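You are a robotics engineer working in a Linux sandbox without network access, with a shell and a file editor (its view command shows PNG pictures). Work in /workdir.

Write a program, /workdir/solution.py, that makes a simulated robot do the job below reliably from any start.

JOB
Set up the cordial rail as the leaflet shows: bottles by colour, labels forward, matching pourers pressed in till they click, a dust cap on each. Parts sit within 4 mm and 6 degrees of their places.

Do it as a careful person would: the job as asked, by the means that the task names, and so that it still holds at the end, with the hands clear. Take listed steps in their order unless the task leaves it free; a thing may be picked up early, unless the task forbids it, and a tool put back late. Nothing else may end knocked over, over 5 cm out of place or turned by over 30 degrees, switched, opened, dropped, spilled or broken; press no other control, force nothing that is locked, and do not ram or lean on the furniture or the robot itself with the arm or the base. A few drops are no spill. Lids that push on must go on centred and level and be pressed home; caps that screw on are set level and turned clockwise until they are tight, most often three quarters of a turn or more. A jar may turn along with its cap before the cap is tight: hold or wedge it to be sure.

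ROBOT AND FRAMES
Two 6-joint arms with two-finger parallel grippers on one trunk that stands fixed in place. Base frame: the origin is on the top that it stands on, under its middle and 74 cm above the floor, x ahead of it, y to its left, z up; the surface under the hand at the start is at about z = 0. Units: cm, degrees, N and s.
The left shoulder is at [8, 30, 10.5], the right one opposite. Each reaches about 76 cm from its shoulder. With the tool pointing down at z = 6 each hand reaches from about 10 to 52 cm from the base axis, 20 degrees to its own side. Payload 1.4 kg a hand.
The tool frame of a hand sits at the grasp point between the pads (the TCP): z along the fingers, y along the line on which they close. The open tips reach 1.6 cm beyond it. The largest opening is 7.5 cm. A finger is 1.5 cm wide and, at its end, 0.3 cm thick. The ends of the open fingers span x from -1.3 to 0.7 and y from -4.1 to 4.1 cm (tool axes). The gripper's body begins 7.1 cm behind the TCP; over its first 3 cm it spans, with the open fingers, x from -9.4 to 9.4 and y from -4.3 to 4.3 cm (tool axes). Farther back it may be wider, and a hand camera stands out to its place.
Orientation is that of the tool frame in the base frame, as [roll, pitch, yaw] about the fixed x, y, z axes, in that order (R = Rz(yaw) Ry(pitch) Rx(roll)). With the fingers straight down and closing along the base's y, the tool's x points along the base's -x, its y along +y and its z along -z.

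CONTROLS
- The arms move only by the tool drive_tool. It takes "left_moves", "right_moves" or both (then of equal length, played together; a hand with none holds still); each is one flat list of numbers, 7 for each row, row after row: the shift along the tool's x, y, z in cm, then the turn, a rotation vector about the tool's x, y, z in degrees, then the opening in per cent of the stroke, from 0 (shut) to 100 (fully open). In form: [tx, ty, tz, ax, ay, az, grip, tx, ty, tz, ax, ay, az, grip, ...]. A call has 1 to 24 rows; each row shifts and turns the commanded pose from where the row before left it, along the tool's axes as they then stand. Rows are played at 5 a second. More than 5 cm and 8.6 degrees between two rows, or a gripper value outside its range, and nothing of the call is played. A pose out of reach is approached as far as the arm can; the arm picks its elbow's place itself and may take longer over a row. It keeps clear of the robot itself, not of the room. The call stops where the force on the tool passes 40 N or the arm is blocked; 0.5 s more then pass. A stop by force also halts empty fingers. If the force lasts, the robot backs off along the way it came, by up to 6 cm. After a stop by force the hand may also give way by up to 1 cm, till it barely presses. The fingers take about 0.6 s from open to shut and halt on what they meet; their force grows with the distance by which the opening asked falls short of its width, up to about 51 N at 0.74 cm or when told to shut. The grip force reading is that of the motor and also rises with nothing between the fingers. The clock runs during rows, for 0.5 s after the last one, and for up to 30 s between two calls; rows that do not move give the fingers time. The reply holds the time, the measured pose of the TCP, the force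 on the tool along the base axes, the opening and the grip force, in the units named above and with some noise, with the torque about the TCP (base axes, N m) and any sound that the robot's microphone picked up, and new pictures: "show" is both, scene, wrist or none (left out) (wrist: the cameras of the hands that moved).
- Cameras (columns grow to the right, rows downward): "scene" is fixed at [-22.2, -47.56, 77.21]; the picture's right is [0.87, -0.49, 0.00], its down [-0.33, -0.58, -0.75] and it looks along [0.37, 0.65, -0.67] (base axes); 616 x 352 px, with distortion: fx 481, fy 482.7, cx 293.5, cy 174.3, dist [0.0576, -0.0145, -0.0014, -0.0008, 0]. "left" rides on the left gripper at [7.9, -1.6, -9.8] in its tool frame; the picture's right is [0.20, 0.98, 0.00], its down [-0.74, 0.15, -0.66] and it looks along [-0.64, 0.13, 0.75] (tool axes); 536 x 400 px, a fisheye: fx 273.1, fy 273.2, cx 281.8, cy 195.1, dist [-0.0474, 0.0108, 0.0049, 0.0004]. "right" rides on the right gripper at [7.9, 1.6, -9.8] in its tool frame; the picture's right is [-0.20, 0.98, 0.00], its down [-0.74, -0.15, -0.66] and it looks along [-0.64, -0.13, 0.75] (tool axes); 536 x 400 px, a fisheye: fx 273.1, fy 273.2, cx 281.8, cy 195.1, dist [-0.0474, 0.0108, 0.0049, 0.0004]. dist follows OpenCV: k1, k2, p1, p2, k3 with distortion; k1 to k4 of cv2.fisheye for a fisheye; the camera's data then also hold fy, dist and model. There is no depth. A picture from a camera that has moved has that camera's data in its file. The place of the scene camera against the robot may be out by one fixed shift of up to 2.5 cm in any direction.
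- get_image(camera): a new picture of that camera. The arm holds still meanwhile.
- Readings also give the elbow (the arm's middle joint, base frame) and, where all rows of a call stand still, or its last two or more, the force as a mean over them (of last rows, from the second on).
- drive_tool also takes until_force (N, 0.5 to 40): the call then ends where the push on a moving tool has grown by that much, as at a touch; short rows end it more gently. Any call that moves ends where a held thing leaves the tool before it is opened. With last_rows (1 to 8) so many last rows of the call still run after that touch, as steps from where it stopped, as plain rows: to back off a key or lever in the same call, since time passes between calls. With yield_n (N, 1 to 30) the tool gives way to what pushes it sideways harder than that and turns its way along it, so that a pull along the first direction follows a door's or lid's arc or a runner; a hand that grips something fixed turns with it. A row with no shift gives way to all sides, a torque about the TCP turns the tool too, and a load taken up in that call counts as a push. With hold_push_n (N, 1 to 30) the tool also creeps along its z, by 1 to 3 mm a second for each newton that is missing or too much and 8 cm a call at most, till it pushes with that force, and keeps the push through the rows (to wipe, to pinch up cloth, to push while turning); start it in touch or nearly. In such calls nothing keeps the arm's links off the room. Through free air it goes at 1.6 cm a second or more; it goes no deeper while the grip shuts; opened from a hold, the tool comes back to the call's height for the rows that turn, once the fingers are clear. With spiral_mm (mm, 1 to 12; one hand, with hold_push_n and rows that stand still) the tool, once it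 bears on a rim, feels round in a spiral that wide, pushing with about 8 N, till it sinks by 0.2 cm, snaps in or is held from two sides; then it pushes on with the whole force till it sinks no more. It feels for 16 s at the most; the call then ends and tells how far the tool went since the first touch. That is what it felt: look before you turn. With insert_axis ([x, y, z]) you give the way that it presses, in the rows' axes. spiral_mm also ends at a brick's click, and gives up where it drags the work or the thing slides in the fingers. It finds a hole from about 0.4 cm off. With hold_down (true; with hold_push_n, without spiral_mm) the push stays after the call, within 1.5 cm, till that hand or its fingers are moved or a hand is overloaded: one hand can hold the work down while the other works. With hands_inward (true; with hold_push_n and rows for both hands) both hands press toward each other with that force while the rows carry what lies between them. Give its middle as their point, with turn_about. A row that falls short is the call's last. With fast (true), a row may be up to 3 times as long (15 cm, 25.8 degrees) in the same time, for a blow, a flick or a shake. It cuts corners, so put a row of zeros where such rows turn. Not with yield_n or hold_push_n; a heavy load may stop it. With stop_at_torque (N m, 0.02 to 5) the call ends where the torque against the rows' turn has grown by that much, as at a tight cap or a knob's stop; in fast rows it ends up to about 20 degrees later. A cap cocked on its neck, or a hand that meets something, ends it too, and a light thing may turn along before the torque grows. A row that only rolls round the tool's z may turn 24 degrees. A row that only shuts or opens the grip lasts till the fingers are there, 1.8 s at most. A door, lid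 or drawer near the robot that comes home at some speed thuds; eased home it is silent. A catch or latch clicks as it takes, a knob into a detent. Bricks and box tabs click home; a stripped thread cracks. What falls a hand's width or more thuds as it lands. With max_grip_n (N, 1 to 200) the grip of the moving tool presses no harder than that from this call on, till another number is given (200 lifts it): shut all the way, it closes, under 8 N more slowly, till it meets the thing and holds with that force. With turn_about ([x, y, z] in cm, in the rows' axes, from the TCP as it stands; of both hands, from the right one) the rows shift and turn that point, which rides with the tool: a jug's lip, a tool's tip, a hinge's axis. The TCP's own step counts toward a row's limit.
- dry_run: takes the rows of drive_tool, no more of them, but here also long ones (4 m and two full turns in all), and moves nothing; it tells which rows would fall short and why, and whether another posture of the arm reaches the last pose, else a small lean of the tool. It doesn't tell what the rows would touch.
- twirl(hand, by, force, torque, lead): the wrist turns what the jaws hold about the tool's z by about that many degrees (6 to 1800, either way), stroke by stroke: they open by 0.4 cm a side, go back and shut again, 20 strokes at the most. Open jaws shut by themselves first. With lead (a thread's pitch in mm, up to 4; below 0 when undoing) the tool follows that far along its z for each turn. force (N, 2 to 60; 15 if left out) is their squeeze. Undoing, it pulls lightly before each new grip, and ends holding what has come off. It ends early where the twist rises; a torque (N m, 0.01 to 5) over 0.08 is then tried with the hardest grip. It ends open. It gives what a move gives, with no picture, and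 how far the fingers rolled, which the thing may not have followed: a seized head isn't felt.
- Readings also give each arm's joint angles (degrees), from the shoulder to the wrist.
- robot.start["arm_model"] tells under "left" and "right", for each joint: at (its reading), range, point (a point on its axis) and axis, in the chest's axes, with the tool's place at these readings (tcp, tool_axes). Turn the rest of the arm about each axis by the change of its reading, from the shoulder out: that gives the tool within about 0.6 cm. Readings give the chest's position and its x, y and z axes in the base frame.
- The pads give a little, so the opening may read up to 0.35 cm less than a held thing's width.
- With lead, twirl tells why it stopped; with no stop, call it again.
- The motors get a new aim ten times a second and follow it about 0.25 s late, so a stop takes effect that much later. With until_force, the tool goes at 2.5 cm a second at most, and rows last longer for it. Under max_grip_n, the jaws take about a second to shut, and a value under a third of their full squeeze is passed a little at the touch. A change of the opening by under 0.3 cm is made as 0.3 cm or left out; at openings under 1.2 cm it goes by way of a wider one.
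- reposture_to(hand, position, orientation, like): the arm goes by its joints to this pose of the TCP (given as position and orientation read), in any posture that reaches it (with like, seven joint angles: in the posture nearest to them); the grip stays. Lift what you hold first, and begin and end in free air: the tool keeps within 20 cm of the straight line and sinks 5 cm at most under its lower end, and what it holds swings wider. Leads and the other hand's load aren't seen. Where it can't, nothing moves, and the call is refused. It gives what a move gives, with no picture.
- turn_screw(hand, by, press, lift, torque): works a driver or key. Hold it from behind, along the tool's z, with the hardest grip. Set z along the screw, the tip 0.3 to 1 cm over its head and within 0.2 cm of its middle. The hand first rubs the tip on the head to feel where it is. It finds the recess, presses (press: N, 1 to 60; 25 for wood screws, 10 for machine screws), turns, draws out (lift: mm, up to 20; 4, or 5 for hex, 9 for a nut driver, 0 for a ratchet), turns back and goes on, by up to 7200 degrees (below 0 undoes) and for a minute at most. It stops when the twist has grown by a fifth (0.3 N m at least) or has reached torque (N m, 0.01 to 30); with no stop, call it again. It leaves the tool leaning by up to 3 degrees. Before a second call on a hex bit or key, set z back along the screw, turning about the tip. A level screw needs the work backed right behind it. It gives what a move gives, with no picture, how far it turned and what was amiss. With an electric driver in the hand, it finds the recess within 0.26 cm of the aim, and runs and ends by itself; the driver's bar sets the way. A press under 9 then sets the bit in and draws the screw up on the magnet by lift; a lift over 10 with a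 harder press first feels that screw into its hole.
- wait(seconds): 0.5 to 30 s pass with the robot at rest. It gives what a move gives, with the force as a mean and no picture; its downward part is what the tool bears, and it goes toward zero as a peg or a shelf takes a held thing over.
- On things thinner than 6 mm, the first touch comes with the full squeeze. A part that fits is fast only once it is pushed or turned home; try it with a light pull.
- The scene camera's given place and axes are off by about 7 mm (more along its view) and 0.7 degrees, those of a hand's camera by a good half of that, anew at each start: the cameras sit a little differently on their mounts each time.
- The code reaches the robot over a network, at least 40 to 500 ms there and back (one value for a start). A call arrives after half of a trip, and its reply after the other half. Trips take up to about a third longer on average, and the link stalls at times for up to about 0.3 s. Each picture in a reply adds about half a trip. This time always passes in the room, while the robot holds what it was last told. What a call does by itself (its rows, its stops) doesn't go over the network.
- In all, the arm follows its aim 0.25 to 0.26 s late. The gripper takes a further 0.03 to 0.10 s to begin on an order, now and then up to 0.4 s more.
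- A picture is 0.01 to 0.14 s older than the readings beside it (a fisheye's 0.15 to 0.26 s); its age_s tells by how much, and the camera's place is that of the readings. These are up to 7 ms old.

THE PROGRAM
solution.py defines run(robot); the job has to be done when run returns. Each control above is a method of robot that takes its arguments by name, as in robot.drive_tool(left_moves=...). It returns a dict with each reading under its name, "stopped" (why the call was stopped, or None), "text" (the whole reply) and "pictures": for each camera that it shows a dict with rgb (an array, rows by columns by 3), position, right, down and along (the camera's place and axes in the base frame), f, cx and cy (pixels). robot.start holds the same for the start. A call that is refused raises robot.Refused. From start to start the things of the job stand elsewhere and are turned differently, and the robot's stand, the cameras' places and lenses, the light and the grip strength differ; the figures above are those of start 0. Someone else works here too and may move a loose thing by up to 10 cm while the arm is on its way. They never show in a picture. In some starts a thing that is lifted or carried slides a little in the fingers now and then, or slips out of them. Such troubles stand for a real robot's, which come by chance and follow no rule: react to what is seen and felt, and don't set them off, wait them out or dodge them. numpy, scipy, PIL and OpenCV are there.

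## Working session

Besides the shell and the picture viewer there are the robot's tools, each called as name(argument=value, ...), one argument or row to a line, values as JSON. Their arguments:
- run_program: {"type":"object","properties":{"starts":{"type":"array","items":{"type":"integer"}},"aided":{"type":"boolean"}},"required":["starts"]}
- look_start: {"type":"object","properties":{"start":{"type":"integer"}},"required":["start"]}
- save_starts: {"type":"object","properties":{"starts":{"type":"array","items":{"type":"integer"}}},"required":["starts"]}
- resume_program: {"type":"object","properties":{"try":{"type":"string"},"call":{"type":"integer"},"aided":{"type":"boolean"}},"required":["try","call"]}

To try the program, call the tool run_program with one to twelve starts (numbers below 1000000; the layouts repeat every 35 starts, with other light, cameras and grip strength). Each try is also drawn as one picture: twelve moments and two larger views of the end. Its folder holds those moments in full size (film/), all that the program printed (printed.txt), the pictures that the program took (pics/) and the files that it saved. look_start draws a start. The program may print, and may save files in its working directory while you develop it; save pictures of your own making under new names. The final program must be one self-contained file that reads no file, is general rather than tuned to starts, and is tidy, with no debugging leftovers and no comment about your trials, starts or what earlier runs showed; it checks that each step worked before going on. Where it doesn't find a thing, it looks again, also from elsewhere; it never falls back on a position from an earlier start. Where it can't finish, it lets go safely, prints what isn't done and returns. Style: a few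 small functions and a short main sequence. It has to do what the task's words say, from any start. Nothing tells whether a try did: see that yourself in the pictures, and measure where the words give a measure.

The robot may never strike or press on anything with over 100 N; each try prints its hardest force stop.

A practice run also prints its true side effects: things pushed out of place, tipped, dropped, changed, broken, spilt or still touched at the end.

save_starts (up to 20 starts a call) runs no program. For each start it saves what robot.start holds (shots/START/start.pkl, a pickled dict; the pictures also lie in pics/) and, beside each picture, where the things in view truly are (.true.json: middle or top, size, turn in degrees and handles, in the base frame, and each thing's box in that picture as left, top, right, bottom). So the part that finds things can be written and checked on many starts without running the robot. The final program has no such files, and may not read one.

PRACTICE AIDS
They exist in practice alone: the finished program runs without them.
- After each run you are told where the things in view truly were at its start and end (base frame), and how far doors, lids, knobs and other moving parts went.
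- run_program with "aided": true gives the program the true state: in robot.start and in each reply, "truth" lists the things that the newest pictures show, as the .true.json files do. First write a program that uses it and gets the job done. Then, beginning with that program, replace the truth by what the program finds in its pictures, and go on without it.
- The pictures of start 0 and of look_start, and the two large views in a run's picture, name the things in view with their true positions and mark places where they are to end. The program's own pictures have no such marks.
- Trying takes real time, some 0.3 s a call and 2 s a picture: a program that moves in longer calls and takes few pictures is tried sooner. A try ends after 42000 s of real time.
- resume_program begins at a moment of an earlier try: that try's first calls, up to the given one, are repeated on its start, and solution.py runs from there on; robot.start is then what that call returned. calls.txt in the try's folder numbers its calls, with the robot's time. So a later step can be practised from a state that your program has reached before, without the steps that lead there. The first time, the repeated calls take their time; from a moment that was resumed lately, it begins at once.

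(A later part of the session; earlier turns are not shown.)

```bash
cd /workdir && cat p/f_move.py p/g_choose.py
```

```text
# ---------------------------------------------------------------- keeping clear

PARKED = np.array([35.0, -50, 116, -6, 0, 0])
CLEAR_SIGHT = unit(np.array([0, -0.35, 1]))
# Where the robot will not let a hand come, to keep clear of its own body.
KEEP_OUT = [rod((0, 0, 0), (0, 0, 5), 5.3)] + [Solid(shift(x, y), half, radius) for x, y, _ in BASES.values()
                                               for half, radius in (((3.8, 10.2, 7.1), 1.1), ((0, 0, 15.5), 6.2))]


class Bench:
    """The arms and all that is known about the table."""

    def __init__(self, robot):
        self.arms = [Arm(robot, name, self) for name in BASES]
        self.views, self.fixtures, self.things, self.tries, self.busy = [], {}, [], [], self.arms[0]

    def solids(self, *ignored):
        """All that stands in the room, but for some things and what is carried."""
        carried = [arm.held for arm in self.arms]
        return robot_solids() + [solid for thing in (*self.fixtures.values(), *self.things)
                                 if thing not in ignored and thing.base not in carried for solid in thing.solids()]


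def limbs(arm, joints):
    """Solids round an arm in a posture, and round what it carries."""
    frames = links(arm.base, joints)
    shoulder, elbow, wrist = (frame[:3, 3] for frame in frames[1:4])
    palm, fingers, camera = apply(frames[6], ((-CRANK, 0, -6), (-1, 0, -1.5), (10, 0, -11)))
    return ([rod(shoulder, elbow, 6), rod(elbow, wrist, 7), rod(wrist, palm, 8), rod(palm, fingers, 3.5), rod(palm, camera, 3.5)]
            + [solid for thing in arm.bench.things if thing.base is arm.held for solid in thing.solids()])


def obstacles(bench, *ignored):
    doubts = [rod(thing.middle * (1, 1, -4), thing.middle * (1, 1, 2), 9) for thing in bench.things if thing.unsure]
    return KEEP_OUT + doubts + bench.solids(*ignored)


def clearance(arm, joints, solids, gap, thing=None, in_hand=None):
    """For each posture, the least room between the arm, with a thing in its hand, and the solids or the table."""
    frames, balls = links(arm.base, joints), body_balls(arm.name, gap)
    parts = [(frames[index], own) for index, own in balls.items()] + ([(frames[6] @ in_hand, thing.balls())] if thing else [])
    room = np.full(len(joints), 10.0)
    for frame, own in parts if len(joints) else ():
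        middle = own[:, :3].mean(0)
        middles, span = apply(frame, middle)[:, 0], (norm(own[:, :3] - middle, axis=1) + own[:, 3]).max()
        centres = apply(frame, own[:, :3])
        room = np.minimum(room, (centres[..., Z] - own[:, 3]).min(1))
        for solid in solids:
            near = solid.distance(middles) - span < room
            if near.any():
                room[near] = np.minimum(room[near], (solid.distance(centres[near]) - own[:, 3]).min(1))
    return room


def waypoints(arm, ends, count):
    """Random postures about and above the way between two, with the hand tilted much as it is on that way."""
    noise = RANDOM.normal((0, -0.6, -0.6, 0, 0, 0), (0.8, 1, 1, 0.6, 0.3, 0.4), (count, 6)) * RANDOM.uniform(3, 40, (count, 1))
    noise[:, 3] -= noise[:, 1] + noise[:, 2]
    nodes = ends[0] + RANDOM.uniform(-0.4, 1.4, (count, 1)).clip(0, 1) * (ends[1] - ends[0]) + noise
    return nodes.clip(LOWEST + arm.offsets + 4, HIGHEST + arm.offsets - 4)


def route(arm, goal):
    """Postures that lead to a goal with as much room as can be had, and keep a held bottle about upright."""
    ends, solids = np.array([arm.joints, goal]), obstacles(arm.bench) + limbs(arm.other, arm.other.joints)

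    def room(joints):
        free = clearance(arm, joints, solids, arm.gap, arm.held, arm.in_hand)
        free[arm.leeway(joints) < min(0, arm.leeway(ends).min())] = -9
        if arm.held and arm.held.kind == "bottle":
            upright = (links(arm.base, np.vstack([ends, joints]))[-1] @ arm.in_hand)[:, Z, Z]
            free[upright[2:] < upright[:2].min() - 0.08] = -9
        return free

    def margin(joints):
        free, near_ends = room(joints), (end_room - 0.25 + 0.2 * cdist(joints * LEVERS, ends * LEVERS)).min(1)
        return np.where(free < near_ends, free, np.inf)

    end_room = room(ends)
    for least in (5, 3.5, 3, 2.5, 2, 1.6, 1.3, 1.1, 1):
        nodes = waypoints(arm, ends, 600)
        path = shortest_path(np.vstack([ends, nodes[margin(nodes) > least][:90]]),
                             lambda a, b: margin(refined((a, b), 1.0)).min() > least)
        if path is not None:
            return path
    raise Setback(f"the {arm.name} arm finds no free way")


def shortest_path(nodes, is_free):
    """The way from the first node to the second; edges are checked when it would take them, and doubted beside blocked ones."""
    apart = cdist(nodes * LEVERS, nodes * LEVERS)
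    lengths, checked = apart + 4, set()
    for _ in range(200):
        before = dijkstra(lengths, indices=1, return_predecessors=True)[1]
        if before[0] < 0:
            break
        path = [0]
        while path[-1] != 1:
            path.append(before[path[-1]])
        for edge in sorted(set(zip(path, path[1:])) - checked, key=min):
            if not is_free(*nodes[list(edge)]):
                doubt = 1 + 0.15 * np.exp(-np.maximum.outer(*apart[list(edge)]) / 15)
                lengths *= doubt * doubt.T
                lengths[edge] = lengths[edge[::-1]] = 0
                break
            checked.add(edge)
        else:
            return nodes[path[1:]]
    return None


def mirrored(arm, joints):
    side = np.sign(arm.base[Y])
    return np.multiply(joints, (side, 1, 1, 1, side, side))


def park(arm):
    if np.abs(arm.joints - mirrored(arm, PARKED)).max() > 10:
        arm.follow(route(arm, mirrored(arm, PARKED)))


def travel(arm, joints, looks=()):
    """Goes to a posture; so many cm before it, it looks whether the loose things are still where they were."""
    if not arm.other.held:
        park(arm.other)
    path = refined(np.vstack([arm.joints, route(arm, joints)]), 1.0)
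    steps = norm(np.diff(links(arm.base, path)[-1][:, :3, 3], axis=0), axis=1)
    *legs, last = np.split(path, np.searchsorted(np.cumsum(steps), steps.sum() - np.array(looks)))
    for leg in filter(len, legs):
        arm.follow(leg)
        watch(look(arm))
    arm.follow(last, pace=2.5 if arm.held else 3.5)
    arm.take_command()


def back_off(arm):
    """Draws a hand a little way back from where it is, by the way with the most room."""
    ways = unit(RANDOM.normal(0, 0.7, (150, 3)) - arm.tool[:3, Z])
    paths = joints_for(arm.base, shift(*np.multiply.outer(ways.T, np.arange(1, 6))) @ arm.tool)
    usable = arm.leeway(paths).min(1) > min(0, arm.leeway(arm.joints))
    room = clearance(arm, paths[usable].reshape(-1, 6), KEEP_OUT + arm.bench.solids(), arm.gap, arm.held, arm.in_hand)
    costs = np.exp(-room).reshape(-1, 5).mean(1) - 0.3 * ways[usable] @ (UP if arm.held else -arm.tool[:3, Z])
    if usable.any():
        arm.follow(paths[usable][costs.argmin()], pace=1.0)


def look(arm):
    view = View(arm, arm.robot.get_image(camera=arm.name)["pictures"][arm.name]["rgb"])
    arm.bench.views.append(view)
    return view


def watch(view):
    bench = view.arm.bench
    for thing in bench.things:
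        if not thing.place and not thing.unsure and gone(thing, view, obstacles(bench, thing) + limbs(view.arm.other, view.arm.other.joints)):
            thing.unsure, thing.since = True, len(bench.views) - 1
            raise Setback(f"the {thing.name} is no longer where it was")


def viewpoint(arm, things, dislike):
    """The cost of the best posture for a look at some things, and that posture; dislike rates the directions to the eye."""
    axes = np.vstack([apply(thing.pose, np.outer(np.linspace(-0.5, thing.length, 4), UP)) for thing in things])
    points, mask = np.vstack(axes[:, None] + ring(2.2, 0, np.arange(0, 360, 120))), open_pixels(arm, arm.gap)
    other = limbs(arm.other, arm.other.joints if arm.other.held else mirrored(arm.other, PARKED))
    best = RANDOM.uniform(LOWEST, HIGHEST, (250, 6))
    for spread in (40, 15, 8, 4):
        joints = np.vstack([best, RANDOM.normal(best.repeat(100, 0), spread)])
        joints = joints[arm.leeway(joints) > 4]
        cameras = links(arm.base, joints)[-1] @ arm.mount
        eyes, sights = cameras[:, :3, 3], cameras[:, :3, 3] - axes.mean(0)
        cost = (np.abs(norm(sights, axis=1) - 20) + 0.06 * norm((joints - arm.joints) * LEVERS, axis=1) + dislike(unit(sights))
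                + 80 * (1 + (unit(sights) * (cameras[:, :3, :3] @ CLEAR_SIGHT)).sum(1)))
        few = cost.argsort()[:300]
        covered = sample(mask, project(arm.lens, apply(inv(cameras[few]), points))) == 0
        for solid in arm.bench.solids(*things) + other[:5]:
            covered |= solid.hides(points, eyes[few, None])
        room = clearance(arm, joints[few], obstacles(arm.bench) + other, arm.gap)
        cost = cost[few] + 80 * covered.mean(1) + 100 * (4 - room).clip(0)
        best = joints[few[cost.argsort()[:30]]]
    return cost.min(), best[0]


def look_at(bench, things, earlier):
    """A free hand's picture of things, across the earlier ones; of a bottle, from where an edge of its label shows."""
    def dislike(sights):
        cost = 60 * (sights[:, Z] - (0.38 if things[0].middle[Z] > 7 else 0.75)) ** 2
        if things[0].kind == "bottle":
            x, y, _ = (sights @ things[0].pose[:3, :3]).T
            cost += np.abs(np.abs(angle_of(y, x)) - 52) / 3
        return cost + sum(30 * (unit(sights[:, :2]) @ unit((view.eye - things[0].middle)[:2])) ** 2 for view in earlier[-1:])

    options = [(*viewpoint(arm, things, dislike), arm) for arm in bench.arms if not arm.held]
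    cost, joints, arm = min(options, key=lambda option: option[0])
    if cost > 250:
        raise Setback(f"the {things[0].name} cannot be looked at")
    travel(arm, joints)
    return look(arm)


# ---------------------------------------------------------------- choosing a grasp

LEANS, SPINS = np.arange(-130, 131, 10), np.arange(0, 360, 10)


@dataclass
class Grip:
    """How a thing is held: a height on its axis meets a point (x, z) of the pads."""
    height: float
    pad: tuple
    width: float
    opening: float
    force: float = 40.0
    barred: tuple = (0, 0)  # the leans, from one round to the other, at which the hand would meet the thing
    cost: float = 0.0

    def holds(self):
        """Poses of the tool in the thing's frame, by their lean off its axis and their spin about it."""
        return turn(Z, SPINS) @ shift(z=self.height) @ turn(Y, 180 - LEANS)[:, None] @ shift(-self.pad[0], 0, -self.pad[1])


GRIPS = {"bottle": (Grip(8.8, (-0.3, 0.5), width=5.2, opening=7.0, barred=(-25, 25)),
                    Grip(14.8, (-0.3, 0.3), width=2.65, opening=4.6, cost=2.5)),
         "pourer": (Grip(4.3, (-0.15, 0.8), width=0.9, opening=2.6, barred=(105, 305)),
                    Grip(4.3, (-0.15, 0.8), width=0.9, opening=1.8, barred=(105, 305), cost=1),
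                    Grip(6.0, (-0.15, 0.9), width=0.7, opening=1.7, barred=(125, 255), cost=2.5)),
         "cap": (Grip(3.7, (-0.15, 1.05), width=1.7, opening=3.6, force=4),
                 Grip(4.2, (-0.15, 1.05), width=1.7, opening=2.7, force=4, cost=1.2))}
PRESS_GRIPS = {"pourer": Grip(4.2, (-0.15, 0.8), width=0.9, opening=2.6),
               "cap": Grip(3.2, (-0.2, 0.6), width=1.7, opening=3.6, force=22)}
# How far above its seat a thing starts to bind, and how hard it is pressed home.
BINDS, PRESS_FORCES = {"bottle": 0.0, "pourer": 0.3, "cap": 1.0}, {"pourer": 33, "cap": 27}
LIFTS = {"bottle": shift(z=4.6), "pourer": shift(z=4.0), "cap": shift(z=5.8)}
BACK, BOTTLE_WEIGHT = shift(z=-5), 3.4


@dataclass
class Place:
    """Where a thing goes: in or on a seat whose rim it meets so far above, or else on the table."""
    offset: np.ndarray = field(compare=False)
    seat: Thing = None
    entry: float = field(default=0.0, compare=False)
    colour: int = DARK

    @property
    def pose(self):
        return level(self.seat.pose @ self.offset) if self.seat else self.offset


@dataclass
class Move:
    cost: float
    arm: Arm
    thing: Thing
    grip: Grip
    hold: np.ndarray
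    place: Place = None


def awkwardness(arm, thing, grip, tools):
    """How bad each pose of the tool is for taking a thing up or setting it down; infinite if it can't be done."""
    stages = tools, tools @ BACK, LIFTS[thing.kind] @ tools if grip in GRIPS[thing.kind] else tools
    there, back, above = (joints_for(arm.base, stage) for stage in stages)
    leeway = np.min([arm.leeway(joints) for joints in (there, back, above)], 0)
    room = np.where((leeway > 2) & (np.abs(tools[..., Z, Y]) < 0.52) & (np.abs(there - back).max(-1) < 40), 9.0, -9)
    solids = KEEP_OUT + arm.bench.solids(thing)
    for joints, gap, spare in ((there, grip.opening, 0), (0.65 * there + 0.35 * back, grip.opening, 0),
                               (back, grip.opening, 0.4), (above, grip.width, 0.4)):
        free = room > -0.25
        room[free] = np.minimum(room[free], clearance(arm, joints[free], solids, gap) - spare)
    cost = 1.2 / (room + 0.4) + 6 / leeway + 4 * tools[..., Z, Y] ** 2 + (there[..., 4] / 70) ** 2 + (there[..., 5] / 150) ** 2
    for mishap in arm.mishaps:
        cost += 2.5 * np.exp(-(((tools - mishap) / (0.6, 0.6, 0.6, 10)) ** 2).sum((-1, -2)))
    return np.where(room > -0.25, cost, np.inf)


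def hold_costs(bench, thing, pose):
    """The cost of holding a thing at a pose, by arm, grip, lean and spin."""
    lean_costs = ((np.abs(LEANS) - 30) / (40 if thing.kind == "bottle" else 80)) ** 2
    return np.array([[awkwardness(arm, thing, grip, pose @ grip.holds())
                      + np.where((LEANS - grip.barred[0]) % 360 < np.diff(grip.barred), np.inf, lean_costs + grip.cost / 2)[:, None]
                      for grip in GRIPS[thing.kind]] for arm in bench.arms])


def label_costs(thing, spins):
    """The cost of setting a thing down turned away from where its label belongs."""
    return (thing.kind == "bottle") * (wrap(spins) != 0) * (3 + np.abs(wrap(spins)) / 40) * (1 + thing.moves)


def spare_places(bench, thing, count):
    """Free places on the table: a bottle stands there, a pourer lies and a cap does either."""
    radius, places, solids = max(part[2] for part in BULK[thing.kind]), [], KEEP_OUT + bench.solids(thing)
    for x, y, yaw, chance in RANDOM.uniform((8, -70, 0, 0), (55, 70, 360, 1), (1500, 4)):
        point = np.array([x, y, 1])
        if on_table(bench.fixtures["rail"], point, 8) and all(solid.distance(point) > 6.5 for solid in solids):
            standing = thing.kind == "bottle" or (thing.kind == "cap" and chance < 0.5)
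            places.append(Place(shift(x, y) @ turn(Z, yaw) @ (np.eye(4) if standing else shift(-3, 0, radius) @ turn(Y, 90))))
        if len(places) == count:
            break
    return places


def cheapest(bench, thing, costs, place):
    arm, grip, lean, spin = np.unravel_index(costs.argmin(), costs.shape)
    return Move(costs.min(), bench.arms[arm], thing, GRIPS[thing.kind][grip], GRIPS[thing.kind][grip].holds()[lean, spin], place)


def plan_move(bench, thing, place, detours=0):
    """The next move of a thing: to its place, or to the best of so many spare ones where it can be taken anew."""
    take, give = hold_costs(bench, thing, thing.pose), hold_costs(bench, thing, place.pose)
    give += [[strain(arm, thing, place.pose @ grip.holds()).clip(0, 10) / 5 for grip in GRIPS[thing.kind]] for arm in bench.arms]
    give[:, :, (LEANS < 0) | (LEANS > 110)] = np.inf
    label_unseen = (thing.kind == "bottle") * (np.abs(np.abs(wrap(SPINS + 180)) - LABEL_HALF) > 45)
    onward = label_unseen + (give[..., None, :] + label_costs(thing, SPINS - SPINS[:, None])).min(-1)
    moves = [cheapest(bench, thing, take + onward, place)]
    for spare in spare_places(bench, thing, detours) if detours and moves[0].cost > take.min() + 7 else ():
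        rest = hold_costs(bench, thing, spare.pose)
        moves.append(cheapest(bench, thing, take + rest + (rest + onward).min() + 4 + 3 * thing.moves, spare))
    return min(moves, key=lambda move: move.cost)


def strain(arm, thing, tools):
    """How hard it is on the soft joints to press a thing home with the tool at each pose; at 10 they near their limit."""
    joints = joints_for(arm.base, tools)
    bend = np.nan_to_num(spring(joints - arm.offsets, -PRESS_FORCES.get(thing.kind, 0)))
    return ((bend / 10) ** 4).sum(-1) + (2 - arm.leeway(joints + bend)).clip(0) * 3


def plan_press(bench, thing):
    grip = PRESS_GRIPS[thing.kind]
    tools = level(thing.pose) @ grip.holds()
    costs = [awkwardness(arm, thing, grip, tools) + strain(arm, thing, tools) + 9 * (LEANS[:, None] < 0) for arm in bench.arms]
    arm, lean, spin = np.unravel_index(np.argmin(costs), np.shape(costs))
    return Move(np.min(costs), bench.arms[arm], thing, grip, grip.holds()[lean, spin])
```

```bash
cd /workdir && cat p/h_handle.py p/i_main.py
```

```text
# ---------------------------------------------------------------- taking, giving and pressing

PROBES = ((0, 0), (0, 0), (0, -0.25), (0, 0.25), (0.25, 0), (-0.25, 0))
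IN_HAND, LOOSE = np.array([0.4, 0.05, 0.4, 1, 3, 1]), np.array([1, 1, 0.5, 3, 3, 5])
SLIDES = [shift(x, 0, z) @ turn(Y, tilt) for x, z, tilt in product(*[np.linspace(-1.2, 1.2, 5)] * 2, range(-90, 91, 9))]
SEEN = 0.33


def refit(thing, view, spread=None):
    """Measures a resting thing anew, as the hand that took the picture sees it; tells whether it is there."""
    bench, before = view.arm.bench, thing.pose
    solids = bench.solids(thing) + (view.arm.held.solids() if view.arm.held else [])
    views = nearest_views([other for other in bench.views[thing.since:] if other is not view], thing.middle, solids, 4) + [view]
    spread = (FLAT if thing.upright else LYING) if spread is None else spread
    share = (fit if thing.done else locate)(thing, views, spread, solids)[-1]
    note("refit", thing, view, share, likeness(thing, [view], solids))
    if share < SEEN:
        thing.pose = before
    return share >= SEEN


def refit_held(arm, views):
    """Measures how a thing sits in the fingers, in which it may have slid; a cap is oval in their squeeze."""
    def slid(slide):
        return replace(arm.held, pose=arm.tool @ slide @ arm.in_hand @ oval)

    def fitted(thing):
        if thing.kind == "bottle":
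            locate(thing, views, (0.3, 0.3, 0.3, 1, 1, 8), solids, thing.pose @ shift(z=8))
        return fit(thing, views, IN_HAND, solids, arm.tool), thing.pose @ inv(oval)

    if not holding(arm):
        raise Setback(f"the {arm.held.name} has slipped out")
    squeeze, closing = (arm.held.kind == "cap") * (1 - arm.gap / 1.8), turn(Z, angle_of(*arm.in_hand[Y, 1::-1]))
    oval, solids = closing @ np.diag((1 - squeeze, 1 + squeeze, 1, 1)) @ inv(closing), arm.bench.solids()
    shares, pose = fitted(slid(np.eye(4)))
    if shares.min() < 0.45:
        likely = sorted(map(slid, SLIDES), key=lambda thing: -likeness(thing, views, solids))[:8]
        shares, pose = max([(shares + 0.05, pose), *map(fitted, likely)], key=lambda pair: pair[0].sum())
        note("slid", replace(arm.held, pose=pose), views[-1], shares)
    arm.held.pose, arm.in_hand = pose, inv(arm.tool) @ pose
    for view in views:
        note("held" if view is views[-1] else "side", replace(arm.held, pose=pose @ oval), view, shares, arm.gap)
    return shares.mean() > SEEN


def holding(arm):
    return arm.held and abs(arm.gap - arm.held_by.width) < 0.25 + 0.15 * arm.held_by.width


def reach_for(move):
    """Brings the open fingers round a thing, measuring it twice on the way."""
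    arm, thing, grip = move.arm, move.thing, move.grip
    planned, point = (level(thing.pose) if thing.upright else thing.pose) @ move.hold, apply(thing.pose, grip.height * UP)[0]

    def measured():
        if not refit(thing, look(arm), LOOSE if thing.place else None):
            thing.unsure, thing.since = not thing.place, len(arm.bench.views)
            raise Setback(f"the {thing.name} is not where it was")
        return shift(*apply(thing.pose, grip.height * UP)[0] - point) @ planned

    if move.cost == np.inf:
        raise Setback(f"no hand can get at the {thing.name}")
    arm.grip(grip.opening, grip.force)
    travel(arm, arm.solve(planned @ BACK), () if thing.place else (19, 12, 6))
    tool = measured()
    arm.creep(tool @ BACK, 1.0, 0.2)
    arm.slide(tool @ shift(z=-1))
    arm.creep(measured(), 0.4, 0.1)


def grasp(move):
    arm, thing, grip = move.arm, move.thing, move.grip
    reach_for(move)
    arm.grip(0, grip.force)
    note("gripped", thing, None, arm.gap)
    pivot = inv(arm.tool) @ thing.pose @ shift(z=grip.height)
    squared = nudge(np.r_[pivot[:3, 3] * (1, 0, 1), np.degrees(np.cross(pivot[:3, Z], pivot[:3, Z] * (1, 0, 1)))])
    arm.held, arm.held_by, arm.in_hand = thing, grip, squared @ shift(*-pivot[:3, 3]) @ pivot @ shift(z=-grip.height)
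    if not holding(arm):
        raise Setback(f"the {thing.name} is not between the fingers")
    if thing.kind == "bottle":
        arm.bear(BOTTLE_WEIGHT, arm.joints)


def carry(move):
    arm, thing = move.arm, move.thing
    grasp(move)
    thing.place, thing.moves, thing.clicked = None, thing.moves + 1, False
    arm.slide(LIFTS[thing.kind] @ arm.tool)
    refit_held(arm, [look(arm)])
    put(arm, [move.place])


def trim(move):
    """Turns and centres a bottle in its pocket without lifting it out."""
    arm = move.arm
    grasp(move)
    look_at(arm.bench, [arm.held], [look(arm)])
    for _ in range(2):
        if measure(arm, move.place):
            arm.creep(shift(z=0.1) @ move.place.pose @ inv(arm.in_hand), 0.3, 0.08)
    let_go(arm)


def press(move):
    grasp(move)
    push_home(move.arm)
    let_go(move.arm)


def measure(arm, place):
    """Measures the held thing, and any seat for it, which the other hand sees from the side; tells whether that worked."""
    if not place.seat:
        return refit_held(arm, [look(arm)])
    side, own = look(arm.other), look(arm)
    side.open &= ~hand_pixels(arm.other.lens, inv(side.pose) @ arm.tool, arm.gap)
    refit(place.seat, own)
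    note("seat", place.seat, side)
    return refit_held(arm, [aligned(side, place.seat, arm.bench.solids(place.seat) + arm.held.solids()), own])


def hover(arm, places):
    """Brings the held thing over the handiest of the places; tells that place, and the thing's spin there."""
    thing, tools = arm.held, np.array([place.pose @ turn(Z, SPINS) @ inv(arm.in_hand) for place in places])
    costs = awkwardness(arm, thing, arm.held_by, tools) + label_costs(thing, SPINS) + strain(arm, thing, tools).clip(0, 10) / 5
    if np.isinf(costs).all():
        raise Setback(f"the {thing.name} cannot be set down as it is held")
    best = np.unravel_index(costs.argmin(), costs.shape)
    place, spin = places[best[0]], turn(Z, SPINS[best[1]])
    travel(arm, arm.solve(LIFTS[thing.kind] @ tools[best]))
    if place.seat:
        look_at(arm.bench, [replace(thing, pose=place.pose @ spin), thing], [look(arm)])
    return place, spin


def lower(arm, place, aside):
    """Lines the held thing up over its place, so much aside, and lets it down; tells whether it went in."""
    def over(height):
        return shift(z=height) @ place.pose @ aside @ inv(arm.in_hand)

    for height, tolerance in ((place.entry + 0.9, 0.2), (place.entry + 0.35, 0.08)) if place.seat else ((1.0, 0.3),):
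        unseen = not measure(arm, place) and place.seat
        if unseen or norm(twist(inv(arm.tool) @ over(height))[3:]) > 15:
            return False
        arm.creep(over(height), 0.5, tolerance)
    bind = BINDS[arm.held.kind] if place.seat else 0
    for step in arm.line_to(over(bind), 0.35):
        arm.correct(step)
        if (arm.tool - step)[Z, 3] > 0.7:
            break
    seen = measure(arm, place)
    off = (arm.held.pose - place.pose)[:3, 3]
    note("down", arm.held, None, off, arm.lead)
    return not place.seat or (seen and off[Z] < bind + 0.9 and norm(off[:2]) < 0.7 and arm.held.pose[Z, Z] > 0.97)


def push_home(arm):
    """Presses the held thing straight down into its seat, harder and harder, till it clicks or gives way."""
    thing, start = arm.held, arm.joints
    sink = arm.solve(shift(z=-np.clip((thing.pose - thing.place.pose)[Z, 3], 0.2, 1.2)) @ arm.tool) - start
    arm.heading = np.sign(sink) * (np.abs(sink) > 0.2 * np.abs(sink).max())
    for force in range(3, PRESS_FORCES[thing.kind] + 1, 3):
        off = (thing.pose - thing.place.pose)[:3, 3]
        if holding(arm) and not thing.clicked and off[Z] > -1 and norm(off[:2]) < 1.3:
            arm.bear(-force, start + sink * min(1, force / 21))
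    note("press", thing, None, arm.load, thing.clicked, off, arm.aim - arm.motors, arm.gap)


def put(arm, places):
    """Sets the held thing down at one of the places, presses it home if that is a seat, and lets go."""
    thing = arm.held
    for probe in PROBES:
        place, spin = hover(arm, places)
        if lower(arm, place, shift(*probe) @ spin):
            thing.place = place.seat and place
            if thing.place and thing.kind in PRESS_GRIPS and strain(arm, thing, arm.tool) < 8:
                arm.grip(0, PRESS_GRIPS[thing.kind].force)
                push_home(arm)
            return let_go(arm)
        arm.slide(shift(z=max(0.3, (LIFTS[thing.kind] @ place.pose - thing.pose)[Z, 3])) @ arm.tool)
    raise Setback(f"the {thing.name} does not go in")


def let_go(arm):
    arm.relax()
    thing, arm.held = arm.held, None
    thing.since = len(arm.bench.views)
    arm.grip(arm.held_by.opening, 10)
    refit(thing, look(arm), LOOSE)
    arm.slide(arm.tool @ BACK)


def recover(arm, drop):
    """Frees a hand after a setback: it backs off, and lets go of what it still carries so far over the table."""
    thing, arm.load = arm.held, max(arm.load, 0)
    if thing and (thing.place or not holding(arm)):
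        arm.relax()
        arm.held, thing.since = None, len(arm.bench.views)
        if not thing.place:
            lose(arm.bench, thing)
        arm.grip(max(arm.gap + 1.8, arm.held_by.opening), 10)
    if clearance(arm, arm.joints[None], KEEP_OUT + arm.bench.solids(), arm.gap, arm.held, arm.in_hand) < 3:
        back_off(arm)
    arm.take_command()
    if arm.held:
        put(arm, [Place(shift(z=drop) @ place.pose) for place in spare_places(arm.bench, thing, 60)])


def lose(bench, thing):
    """Takes a thing, and all that sat on it, to have fallen onto the table somewhere below."""
    thing.pose = shift(z=(not thing.upright) - thing.pose[Z, 3]) @ thing.pose
    thing.unsure, thing.place, thing.done = True, None, False
    for rider in bench.things:
        if rider.place and rider.place.seat is thing:
            lose(bench, rider)


# ---------------------------------------------------------------- the job

SURVEY = (((-40, 103, 80, 0, -15), (95, 60, 25, -10, -45, -75)),
          ((-27, 100, 78, 25, -105), (-35, 10, 55, 100, 135)),
          ((-22, 92, 70, -28, 108), (75, 30, -15, -60)))
PARTS = [*product(("bottle", "pourer"), range(len(COLOURS)), (1,)), ("cap", DARK, len(COLOURS))]
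SEATED = np.array([0.15, 0.15, 0.3, 0.7, 0.7, 10])
TOLERANCES, MOST_TRIES, MOST_STEPS = (0.33, 0.28, 3.5), 9, 70


def rise(arm):
    """Lifts the hand straight up over all that may stand on the table, tilting it outward as far as it must."""
    start, swing, path = arm.tool, turn(Z, arm.joints[0]), []
    for z in np.arange(start[Z, 3] + 1, 27):
        tools = swing @ turn(Y, -np.arange(60.0)) @ inv(swing) @ start
        tools[:, :3, 3] = *start[:2, 3], z
        joints = joints_for(arm.base, tools)
        path.append(joints[arm.leeway(joints).clip(None, 3).argmax()])
    arm.follow(path, pace=2.0)
    arm.follow([np.r_[arm.joints[0], -30, 80, 60, 0, 0], mirrored(arm, PARKED)])
    arm.take_command()


def sweep(arm, aside=0.0):
    """Pictures of all the table round an arm, from above everything on it."""
    views = []
    for posture, swings in SURVEY:
        for swing in swings:
            arm.follow([mirrored(arm, (swing + aside, *posture))], pace=4.0)
            views.append(look(arm))
    arm.follow([mirrored(arm, PARKED)], pace=4.0)
    return views


def find_missing(bench, plan):
    for kind, colour, count in PARTS:
        count -= sum((thing.kind, thing.colour) == (kind, colour) for thing in bench.things)
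        if count:
            found = find_things(plan, kind, colour, count, bench.fixtures, bench.solids())
            bench.things += [replace(thing, since=bench.views.index(plan.views[0])) for thing in found]


def take_stock(bench):
    """Looks over the whole table, calibrates the arms on these pictures and finds everything in them."""
    for arm in bench.arms:
        rise(arm)
    for arm in bench.arms:
        arm.tip_pixels = find_fingertips(sweep(arm))
    pairs = matches(bench.views)
    calibrate(bench.arms, bench.views, pairs)
    for arm in bench.arms:
        arm.table_colour = table_colour([view for view in bench.views if view.arm is arm])
    plan = Plan(list(bench.views))
    rail = find_rail(plan)
    bench.fixtures = {"rail": rail, "holder": find_holder(plan), "leaflet": find_leaflet(rail, spots(bench.views, pairs))}
    find_missing(bench, plan)
    if len(bench.things) < sum(count for *_, count in PARTS):
        search(bench)


def search(bench):
    """Looks over the whole table again, from other places, for what is missing or may have moved."""
    clear_hands(bench)
    bench.things = [thing for thing in bench.things if not thing.unsure]
    find_missing(bench, Plan([view for arm in bench.arms for view in sweep(arm, -RANDOM.uniform(5, 25))]))


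def examine(bench, thing):
    """Finds a loose thing anew, from nearby and from two sides."""
    thing.unsure, views = True, []
    for _ in range(3):
        views.append(look_at(bench, [thing], views))
        solids = bench.solids(thing)
        found = find_things(Plan(views, thing.middle[:2], (16, 16)), thing.kind, thing.colour, 1, bench.fixtures, solids)
        note("examine", found[0] if found else thing, views[-1], len(found))
        if found:
            thing.pose = found[0].pose
        if found and len(views) > 1:
            if thing.kind == "cap" and not thing.upright:
                find_open_end(thing, views, solids)
            thing.unsure, thing.since = False, bench.views.index(views[0])
            return
    search(bench)
    raise Setback(f"the {thing.name} had to be searched for")


def stack_of(bench, bottle):
    """A bottle and what has been put on it, from the bottom up."""
    return [thing for kind in BULK for thing in bench.things if thing.kind == kind and thing.base is bottle]


def misfit(thing):
    """How far a thing is from its place: sideways and upward in cm, and about its axis in degrees if it has a label."""
    off = thing.middle - replace(thing, pose=thing.place.pose).middle
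    return norm(off[:2]), off[Z], abs(twist(inv(thing.place.pose) @ thing.pose)[5]) * (thing.kind == "bottle")


def judge(bench, thing, views):
    """Measures a thing against its seat and marks whether it is as it should be; tells whether it is there at all."""
    seat, seated = thing.place.seat, replace(thing, pose=thing.place.pose)
    share = locate(seated, [aligned(view, seat, bench.solids(seat)) for view in views], SEATED, bench.solids(thing)).mean()
    note("inspect", seated, views[-1], share, np.array(misfit(seated)), wrap(angle_of(seated.pose[Y, X], seated.pose[X, X]) + 90))
    thing.done = share > 0.42 and np.less(misfit(seated), TOLERANCES).all() and (thing.kind != "pourer" or thing.clicked)
    if share > 0.42:
        thing.pose = seated.pose
    return share > 0.42 or refit(thing, views[-1], LOOSE)


def inspect(bench, bottle):
    """Looks at a pocket from two sides, and again if something seems amiss, and judges the parts in it."""
    rail, stack, views = bench.fixtures["rail"], stack_of(bench, bottle), []
    for _ in range(2):
        for _ in range(2):
            views.append(look_at(bench, stack, views))
        fit(rail, views, (1, 1, 0.3, 0.01, 0.01, 0.3), bench.solids(rail), bottle.place.pose)
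        missing = [thing for thing in stack if not judge(bench, thing, views)]
        if all(thing.done for thing in stack):
            break
    for thing in missing:
        lose(bench, thing)


def places_for(bench, kind):
    """Where the things of a kind belong: bottles behind their tags, pourers in bottles of their colour, caps on pourers."""
    rail, seats = bench.fixtures["rail"], [thing for thing in bench.things if thing.place]
    if kind == "bottle":
        return [Place(shift(0, y, POCKET_FLOOR) @ turn(Z, 180), rail, 3.0, colour) for y, colour in zip(POCKETS, rail.tags)]
    if kind == "pourer":
        return [Place(shift(z=14.5), seat, 2.0, seat.colour) for seat in seats if seat.kind == "bottle"]
    return [Place(shift(z=3.2), seat, 4.4) for seat in seats if seat.kind == "pourer"]


def reluctance(bench, thing, place):
    """Things that are easy to get at come first, and so do far places, which the arms reach over the nearer ones."""
    return min(plan_move(bench, thing, place).cost, 20) + 3 * thing.tries - 0.3 * norm(place.pose[:2, 3])


def advance(bench, kind, places):
    """Works on the thing that is easiest to bring to one of the places."""
    for thing in bench.things:
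        if thing.unsure:
            examine(bench, thing)
    pairs = ([(thing, thing.place) for thing in bench.things if thing.place in places]
             or [(thing, place) for thing, place in product(bench.things, places)
                 if (thing.kind, thing.colour, thing.place) == (kind, place.colour, None)])
    if not pairs:
        bench.tries += places
        return search(bench)
    thing, place = min(pairs, key=lambda pair: reluctance(bench, *pair))
    thing.tries += 1
    bench.tries.append(place)
    aside, high, turned = misfit(thing) if thing.place else (np.inf,) * 3
    if not thing.place:
        examine(bench, thing)
    if kind != "bottle" and aside < 0.8:
        press(plan_press(bench, thing))
    else:
        move = plan_move(bench, thing, place, detours=40 * (turned > 15))
        note("move", thing, None, move.cost, move.arm.name, GRIPS[kind].index(move.grip), round(180 - angle_of(-move.hold[Z, X], move.hold[Z, Z]) % 360), move.place is place)
        (trim if high < 1 and turned < 15 else carry)(move)
    if thing.place:
        inspect(bench, thing.base)


def next_places(bench):
    """The kind of thing whose turn it is, in the leaflet's order, and its places that are not right yet."""
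    filled = [thing.place for thing in bench.things if thing.done]
    for kind in BULK:
        if places := [place for place in places_for(bench, kind) if place not in filled and bench.tries.count(place) < MOST_TRIES]:
            return kind, places
    return None


def review(bench):
    """Inspects every pocket once more."""
    for bottle in [thing for thing in bench.things if thing.kind == "bottle" and thing.place]:
        attempt(inspect, bench, bottle)


def undone(bench):
    """The parts that are not as the leaflet shows."""
    done = [(thing.base.colour, thing.kind) for thing in bench.things if thing.done]
    return [f"the {kind} of the {name} cordial" for (colour, name), kind in product(enumerate(COLOURS), BULK) if (colour, kind) not in done]


def clear_hands(bench):
    for arm in bench.arms:
        park(arm)


def attempt(step, bench, *arguments):
    """Takes a step; if it meets with a setback, the hands are freed for the next."""
    try:
        step(bench, *arguments)
    except Setback as setback:
        print(f"Setback: {setback}")
        note("setback", None, None, str(setback))
        bench.busy.mishaps.append(bench.busy.tool)
        for drop in (0, 0, 0.7, 1.5, 2.5, 4):
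            try:
                for arm in (bench.busy, bench.busy.other):
                    recover(arm, drop)
                return
            except Setback as further:
                print(f"While freeing the hands: {further}")


def run(robot):
    bench = Bench(robot)
    attempt(take_stock, bench)
    work(bench)


def work(bench):
    for _ in range(MOST_STEPS):
        if not (task := bench.fixtures and next_places(bench)):
            break
        state(bench, task[0])
        attempt(advance, bench, *task)
        if not next_places(bench):
            review(bench)
    attempt(clear_hands, bench)
    print("Not done: " + ", ".join(undone(bench)) if undone(bench) else "The rail is set up.")
```

```bash
cd /workdir && cat p/x_tap.py p/x_run.py p/x_caps.py; cat dev.py n.py c.py v.py tx.py ed.py; ls runs | tail -20; du -sh runs; df -h /workdir | tail -1
```

```text
import pickle,sys,time,traceback,os
np.set_printoptions(precision=2,suppress=True,linewidth=200)
class Tap:
    def __init__(s,robot):
        global TAP; TAP=s
        s.r=robot; s.start=robot.start; s.Refused=robot.Refused; s.log=[('start',{},s.strip(robot.start))]; s.notes=[]; s.states=[]; s.t0=time.time()
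    def strip(s,r):
        return {k:({c:{a:b for a,b in p.items() if a!='rgb'} for c,p in v.items()} if k=='pictures' else v) for k,v in r.items()}
    def __getattr__(s,n):
        def f(**k):
            r=getattr(s.r,n)(**k); s.log.append((n,k,s.strip(r))); return r
        return f
def tdump(t): return t and {k:(v.copy() if isinstance(v,np.ndarray) else v) for k,v in vars(t).items() if not isinstance(v,Place)}
def note(tag,thing=None,view=None,*a):
    if view and view.exact: thing=replace(thing,pose=view.arm.bench.views[view.index].pose@inv(view.pose)@thing.pose)
    TAP.notes.append((len(TAP.log)-1,tag,tdump(thing),view and view.index,a))
_init=View.__init__
def _vinit(s,*a):
    _init(s,*a); s.index=len(s.arm.bench.views); s.call=len(TAP.log)-1; s.run=None; s.truth=TAP.log[-1][2].get('truth')
View.__init__=_vinit
def state(bench,tag=''):
    TAP.states.append(dict(call=len(TAP.log)-1,tag=tag,n=len(bench.views),things=[tdump(t) for t in bench.things],fix=[tdump(t) for t in bench.fixtures.values()],
      extra={},
      places=[t.place and (t.place.offset,bench.things.index(t.place.seat) if t.place.seat in bench.things else -1,t.place.entry,t.place.colour) for t in bench.things],
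      arms=[{**{k:v for k,v in vars(a).items() if k not in('robot','bench','held','lens','held_by')},'held':bench.things.index(a.held) if a.held in bench.things else None,'held_by':a.held_by and vars(a.held_by)} for a in bench.arms]))
    TAP.states[-1]=pickle.loads(pickle.dumps(TAP.states[-1])); note('state',None,None,len(TAP.states)-1,tag,round(time.time()-TAP.t0),round(time.process_time()))
def save(bench):
    V=[dict(arm=v.arm.name,bent=v.bent,gap=v.gap,play=v.play,call=v.call,run=v.run,truth=v.truth) for v in bench.views]
    pickle.dump((TAP.log,TAP.notes,TAP.states,V,{a.name:a.lens for a in bench.arms}),open('log.pkl','wb'))
def restore(robot,S,V,lens):
    robot.start={**robot.start,'pictures':lens}; bench=Bench(robot)
    def th(d): t=Thing.__new__(Thing); vars(t).update(pickle.loads(pickle.dumps(d))); return t
    bench.things=[th(d) for d in S['things']]; bench.fixtures={d['kind']:th(d) for d in S['fix']}; vars(bench).update(S['extra'])
    for a,d in zip(bench.arms,S['arms']): vars(a).update(d); a.held=None if d['held'] is None else bench.things[d['held']]; a.held_by=a.held_by and Grip(**a.held_by)
    for t,p in zip(bench.things,S.get('places',())): t.place=p and Place(p[0],bench.things[p[1]] if p[1]>=0 else bench.fixtures['rail'],*p[2:])
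    for d in V:
        v=View.__new__(View); vars(v).update(d); v.arm=bench.arms[d['arm']=='right']; v.features=v.tints=None; v.exact=False; v.index=len(bench.views); v.place(v.play); bench.views.append(v)
    return bench
import glob
def load5(run): return pickle.load(open(f'/workdir/runs/{run}/log.pkl','rb'))
def with_pics(run,log,V):
    F={}
    for cam in BASES:
        fs=sorted(glob.glob(f'/workdir/runs/{run}/pics/*_{cam}.png'),key=lambda f:int(os.path.basename(f).split('_')[0]))
        cs=[i for i,l in enumerate(log) if i and cam in l[2].get('pictures',{})]; F[cam]=dict(zip(cs[::-1],fs[::-1]))
    for d in V:
        d['run']=d['run'] or F[d['arm']][d['call']]; d['rgb']=cv2.imread(d['run'])[:,:,::-1].copy()
    return V
def resumed(robot,run,k):
    log,notes,S,V,lens=load5(run); return restore(robot,S[k],with_pics(run,log,V[:S[k]['n']]),lens)
import builtins,collections
SAID=collections.Counter()
def print(s): SAID[s.replace('Setback: ','').replace('; the commanded pose is now the measured one','')]+=1
def run(robot):
    robot=Tap(robot); bench=resumed(robot,*RESUME) if RESUME else Bench(robot)
    try:
        if not RESUME: attempt(take_stock,bench); state(bench,'stock')
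        work(bench)
    except Exception: print(traceback.format_exc()[-600:])
    finally: builtins.print(' | '.join(f'{k} x{n}' if n>1 else k for k,n in SAID.items())); state(bench,'end'); save(bench)
def run(robot):
    robot=Tap(robot); bench=resumed(robot,*RESUME)
    try:
        for thing in [t for t in bench.things if t.kind=='cap' and t.place][::-1]:
            PUSHES['cap'].force=24; move=plan_press(bench,thing); arm=move.arm; reach_for(move)
            for step in arm.line_to(shift(z=-0.5) @ arm.tool, 0.3): arm.correct(step)
            start=arm.tool
            for force in (2,4,6,8,10,13,16,20,24):
                arm.bear(-force); note('press',thing,look(arm),force,arm.clicks,(arm.tool-start)[:3,3],TAP.log[-2][2][arm.name+'_force'])
            let_go(arm,thing,0)
    except Exception: print(traceback.format_exc()[-600:])
    finally: state(bench,'end'); save(bench)
import pickle,glob,sys,os,time,json
from mont import montage
def use(*parts):
    for n in parts: exec(compile(open(f'/workdir/p/{n}.py').read(),f'p/{n}.py','exec'),globals())
use('a_geom')
np.set_printoptions(precision=2,suppress=True,linewidth=220)
def load(run): return pickle.load(open(f'runs/{run}/log.pkl','rb'))
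_P={}
def pic(run,call,cam):
    if (run,cam) not in _P:
        fs=sorted(glob.glob(f'runs/{run}/pics/*_{cam}.png'),key=lambda f:int(os.path.basename(f).split('_')[0]))
        _P[run,cam]=dict(zip([i for i,l in enumerate(load(run)[0]) if cam in l[2].get('pictures',{})],fs))
    return cv2.imread(_P[run,cam][call])[:,:,::-1].copy()
def truth(log):
    T=[]
    for _,_,r in log:
        for t in r.get('truth',[]):
            if 'centre' in t and not any(u['name']==t['name'] and norm(np.subtract(u['centre'],t['centre']))<.8 for u in T): T.append(t)
    return T
def show(ims,cols,k=1,flip=True,labels=None):
    out=[]
    for i,im in enumerate(ims):
        im=im[:,:,::-1]
        if flip: im=im[::-1,::-1]
        im=cv2.resize(im,None,fx=k,fy=k,interpolation=cv2.INTER_CUBIC if k>1 else cv2.INTER_AREA); cv2.putText(im,str(labels[i] if labels else i),(4,16),0,.5,(0,255,0),1); out.append(im)
    montage(out,cols)
class Fake:
    def __init__(s,run,log):
        s.start=dict(log[0][2]); s.start['pictures']={c:{**p,'rgb':pic(run,0,c)} for c,p in s.start['pictures'].items()}
def survey_views(run):
    log,notes=load(run); R=Fake(run,log); arms={h:Arm(R,h,None) for h in BASES}; V=[]
    for a in arms.values(): a.first_bent=a.bent; a.errors=np.zeros(15)
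    for n in notes:
        if n[1]=='view':
            a=arms[n[2]]; a.motors,a.heading,a.gap=n[3:6]; V.append(View(a,pic(run,n[0],n[2])))
    return list(arms.values()),V,truth(log)
S8=[f'008_start{s}' for s in (0,1,2,3,4,5,6,7,8,9,11)]
def calibrated(run,again=False):
    arms,V,T=survey_views(run); f=f'runs/{run}/cal2.pkl'
    for a in arms: a.tip_pixels=find_fingertips([v for v in V if v.arm is a])
    if again or not os.path.exists(f):
        calibrate(arms,V); pickle.dump(([a.errors for a in arms],[v.play for v in V]),open(f,'wb'))
    E,Pl=pickle.load(open(f,'rb'))
    for a,e in zip(arms,E): a.set_errors(e)
    for v,p in zip(V,Pl): v.place(p)
    return arms,V,T
NAMES={'cherry':0,'red':0,'lemon':1,'yellow':1,'mint':2,'green':2,'violet':3,'purple':3}
def crop(v,at,half,n=240,img=None):
    a=np.array(at)-v.eye; d=norm(a); a=a/d; r=unit(np.cross(a,UP)); dn=np.cross(a,r); f=n/2/half*d
    yy,xx=np.mgrid[:n,:n]; W=a+((xx-n/2)[...,None]*r+(yy-n/2)[...,None]*dn)/f
    u=v.pixels(v.eye+W).astype(np.float32); im=cv2.remap(v.rgb if img is None else img,u,None,cv2.INTER_CUBIC)
    def pr(Y): Y=(np.array(Y)-v.eye)@np.c_[r,dn,a]; return Y[...,:2]/Y[...,2:]*f+n/2
    return im,pr
def dots(im,px,c=(0,255,255),r=1):
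    for p in np.reshape(px,(-1,2)):
        if np.isfinite(p).all() and abs(p).max()<5000: cv2.circle(im,(int(p[0]*16),int(p[1]*16)),int(r*16),c,-1,cv2.LINE_AA,4)
def side(v,at,zr,half=4,k=40,step=1):
    at=np.array([at[0],at[1],0.]); r=unit(np.cross(at-v.eye,UP)); xs=np.arange(-half,half,1/k); zs=np.arange(zr[1],zr[0],-1/k)
    im=cv2.remap(v.rgb,v.pixels(at+xs[None,:,None]*r+zs[:,None,None]*UP).astype(np.float32),None,cv2.INTER_CUBIC)
    for z in np.arange(np.ceil(zr[0]),zr[1],step):
        cv2.putText(im,f'{z:g}',(0,int((zr[1]-z)*k)+3),0,.4,(0,0,255),1)
        for x in np.arange(-half+1,half,step): dots(im,np.array([(x+half)*k,(zr[1]-z)*k]))
    return im
def xyz(T): return np.r_[T[:3,3],angle_of(T[1,0],T[0,0])]
def true_things(T):
    out=[]
    for t in T:
        w=t['name'].split(); k=w[-1]
        if k in BULK:
            th=Thing(k,shift(*t['centre'])@turn(Z,t['yaw'])@turn(Y,t['tilt'] if t['tilt']>30 else 0)@shift(z=-BULK[k][-1][1]/2),NAMES.get(w[0],DARK)); th.t=t; out.append(th)
    return out
def versus(th,TT):
    u=min([u for u in TT if u.name==th.name],key=lambda u:norm(u.middle-th.middle)); c=u.pose[:3,2]@th.pose[:3,2]
    return u,th.middle-u.middle,np.degrees(np.arccos(np.clip(abs(c) if th.kind=='cap' else c,-1,1)))
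def draw(th,v,half=6,n=200,txt=''):
    im,pr=crop(v,th.middle if th.kind in BULK else th.pose[:3,3],half,n); dots(im,pr(apply(th.pose,outline(th,v.eye)[0])),r=.5); cv2.putText(im,txt,(4,n-6),0,.45,(255,0,0),1); return im
def ALL(): use(*[os.path.basename(f)[:-3] for f in sorted(glob.glob('/workdir/p/[b-j]_*.py'))],'x_tap')
def mkthing(d): t=Thing.__new__(Thing); vars(t).update(pickle.loads(pickle.dumps(d))); return t
def opened(run,k=-1):
    log,notes,S,V,lens=load5(run); R=type('R',(),{})(); R.start=log[0][2]; R.Refused=Exception
    return restore(Tap(R),S[k],with_pics(run,log,V if k==-1 else V[:S[k]['n']]),lens),log,notes
def fm(x): return f'{x:.2f}' if isinstance(x,float) else str(x)
def notes_of(run,lo=0,hi=9999,tags=None):
    B,log,notes=opened(run)
    for c,tag,d,vi,a in notes:
        if lo<=c<=hi and (not tags or tag in tags):
            s=f'{c} {tag} '+(mkthing(d).name if d else '')+(f' v{vi}' if vi is not None else '')+' '+' '.join(map(fm,a))
            if vi is not None and d and B.views[vi].truth:
                try: u,e,an=versus(mkthing(d),true_things(B.views[vi].truth)); s+=f" | true {u.t['centre']} t{u.t['tilt']} y{u.t['yaw']:.0f} err {e} tilt {np.degrees(np.arccos(min(1,d['pose'][2,2]))):.1f}"
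                except ValueError: pass
            print(s)
    return B,log,notes
def full(run,vis,k=1.15,cols=3):
    B,log,notes=opened(run); M={vi:cv2.resize(B.views[vi].rgb,None,fx=k,fy=k,interpolation=cv2.INTER_CUBIC) for vi in vis}
    for c,tag,d,vi,a in notes:
        if vi in vis and d: t=mkthing(d); v=B.views[vi]; dots(M[vi],(v.pixels(apply(t.pose,outline(t,v.eye)[0]))+.5)*k-.5,r=.6)
    show(list(M.values()),cols,labels=vis)
exec(open('/workdir/dev.py').read()); ALL()
notes_of(sys.argv[1],*map(int,sys.argv[2:4]),tags=sys.argv[4:] or None)
exec(open('/workdir/dev.py').read()); ALL()
run=sys.argv[1]; vis=list(map(int,sys.argv[2:])); B,log,notes=opened(run); ims=[]; H=float(os.environ.get('H',5)); N=int(os.environ.get('N',300))
for vi in vis:
    v=B.views[vi]; T=[mkthing(d) for c,tag,d,k,a in notes if k==vi and d]; th=T[0]
    im,pr=crop(v,th.middle,H*(2.2 if th.kind=='bottle' else 1),N)
    if not os.environ.get('RAW'):
        for t in T: dots(im,pr(apply(t.pose,outline(t,v.eye)[0])),r=.5)
    ims.append(im)
show(ims,min(len(ims),1500//N),flip=False,labels=vis)
exec(open('/workdir/dev.py').read()); ALL()
full(sys.argv[1],list(map(int,sys.argv[2:])),1)
exec(open('/workdir/dev.py').read()); ALL()
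log=load5(sys.argv[1])[0]; lo,hi=map(int,sys.argv[2:4])
for i,(n,k,r) in enumerate(log):
    if i and n!='get_image':
        x=[l for l in r['text'].split('\n') if l.split(':')[0] not in r]; ks=[f'{q}={r[q]}' for q in r if not q.startswith(('left','right','chest','time','text','pictures','truth','stops')) and r[q]]
        h='left' if 'left_moves' in k else 'right'
        if lo<=i<=hi: print(i,n,r[h+'_joint angles'],r[h+'_position'],r[h+'_force'],r[h+'_finger_gap'],x,ks)
        elif (x or ks) and n=='drive_tool': print(i,x,ks)
def sub(f,a,b):
    s=open(f'/workdir/p/{f}.py').read(); assert s.count(a)==1,(f,a,s.count(a)); open(f'/workdir/p/{f}.py','w').write(s.replace(a,b))
def fun(f,name,new):
    import ast
    s=open(f'/workdir/p/{f}.py').read(); L=s.split('\n'); N=[n for n in ast.walk(ast.parse(s)) if isinstance(n,(ast.FunctionDef,ast.ClassDef)) and n.name==name]; assert len(N)==1,(name,len(N)); n=N[0]
    a=min([n.lineno]+[d.lineno for d in n.decorator_list]); L[a-1:n.end_lineno]=new.strip('\n').split('\n') if new.strip() else []
    import re; open(f'/workdir/p/{f}.py','w').write(re.sub(r'\n{3,}(    (def|@))',r'\n\n\1',re.sub(r'\n{4,}','\n\n\n','\n'.join(L))))
019_start17
019_start18
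019_start19
019_start20
019_start21
019_start22
020_start23
020_start30
020_start33
021_start2
022_start2
023_start0
023_start12
023_start16
023_start2
023_start4
024_start0
024_start12
024_start16
024_start4
2.2G	runs
/dev/vda        252G  3.8G   78G   5% /
```

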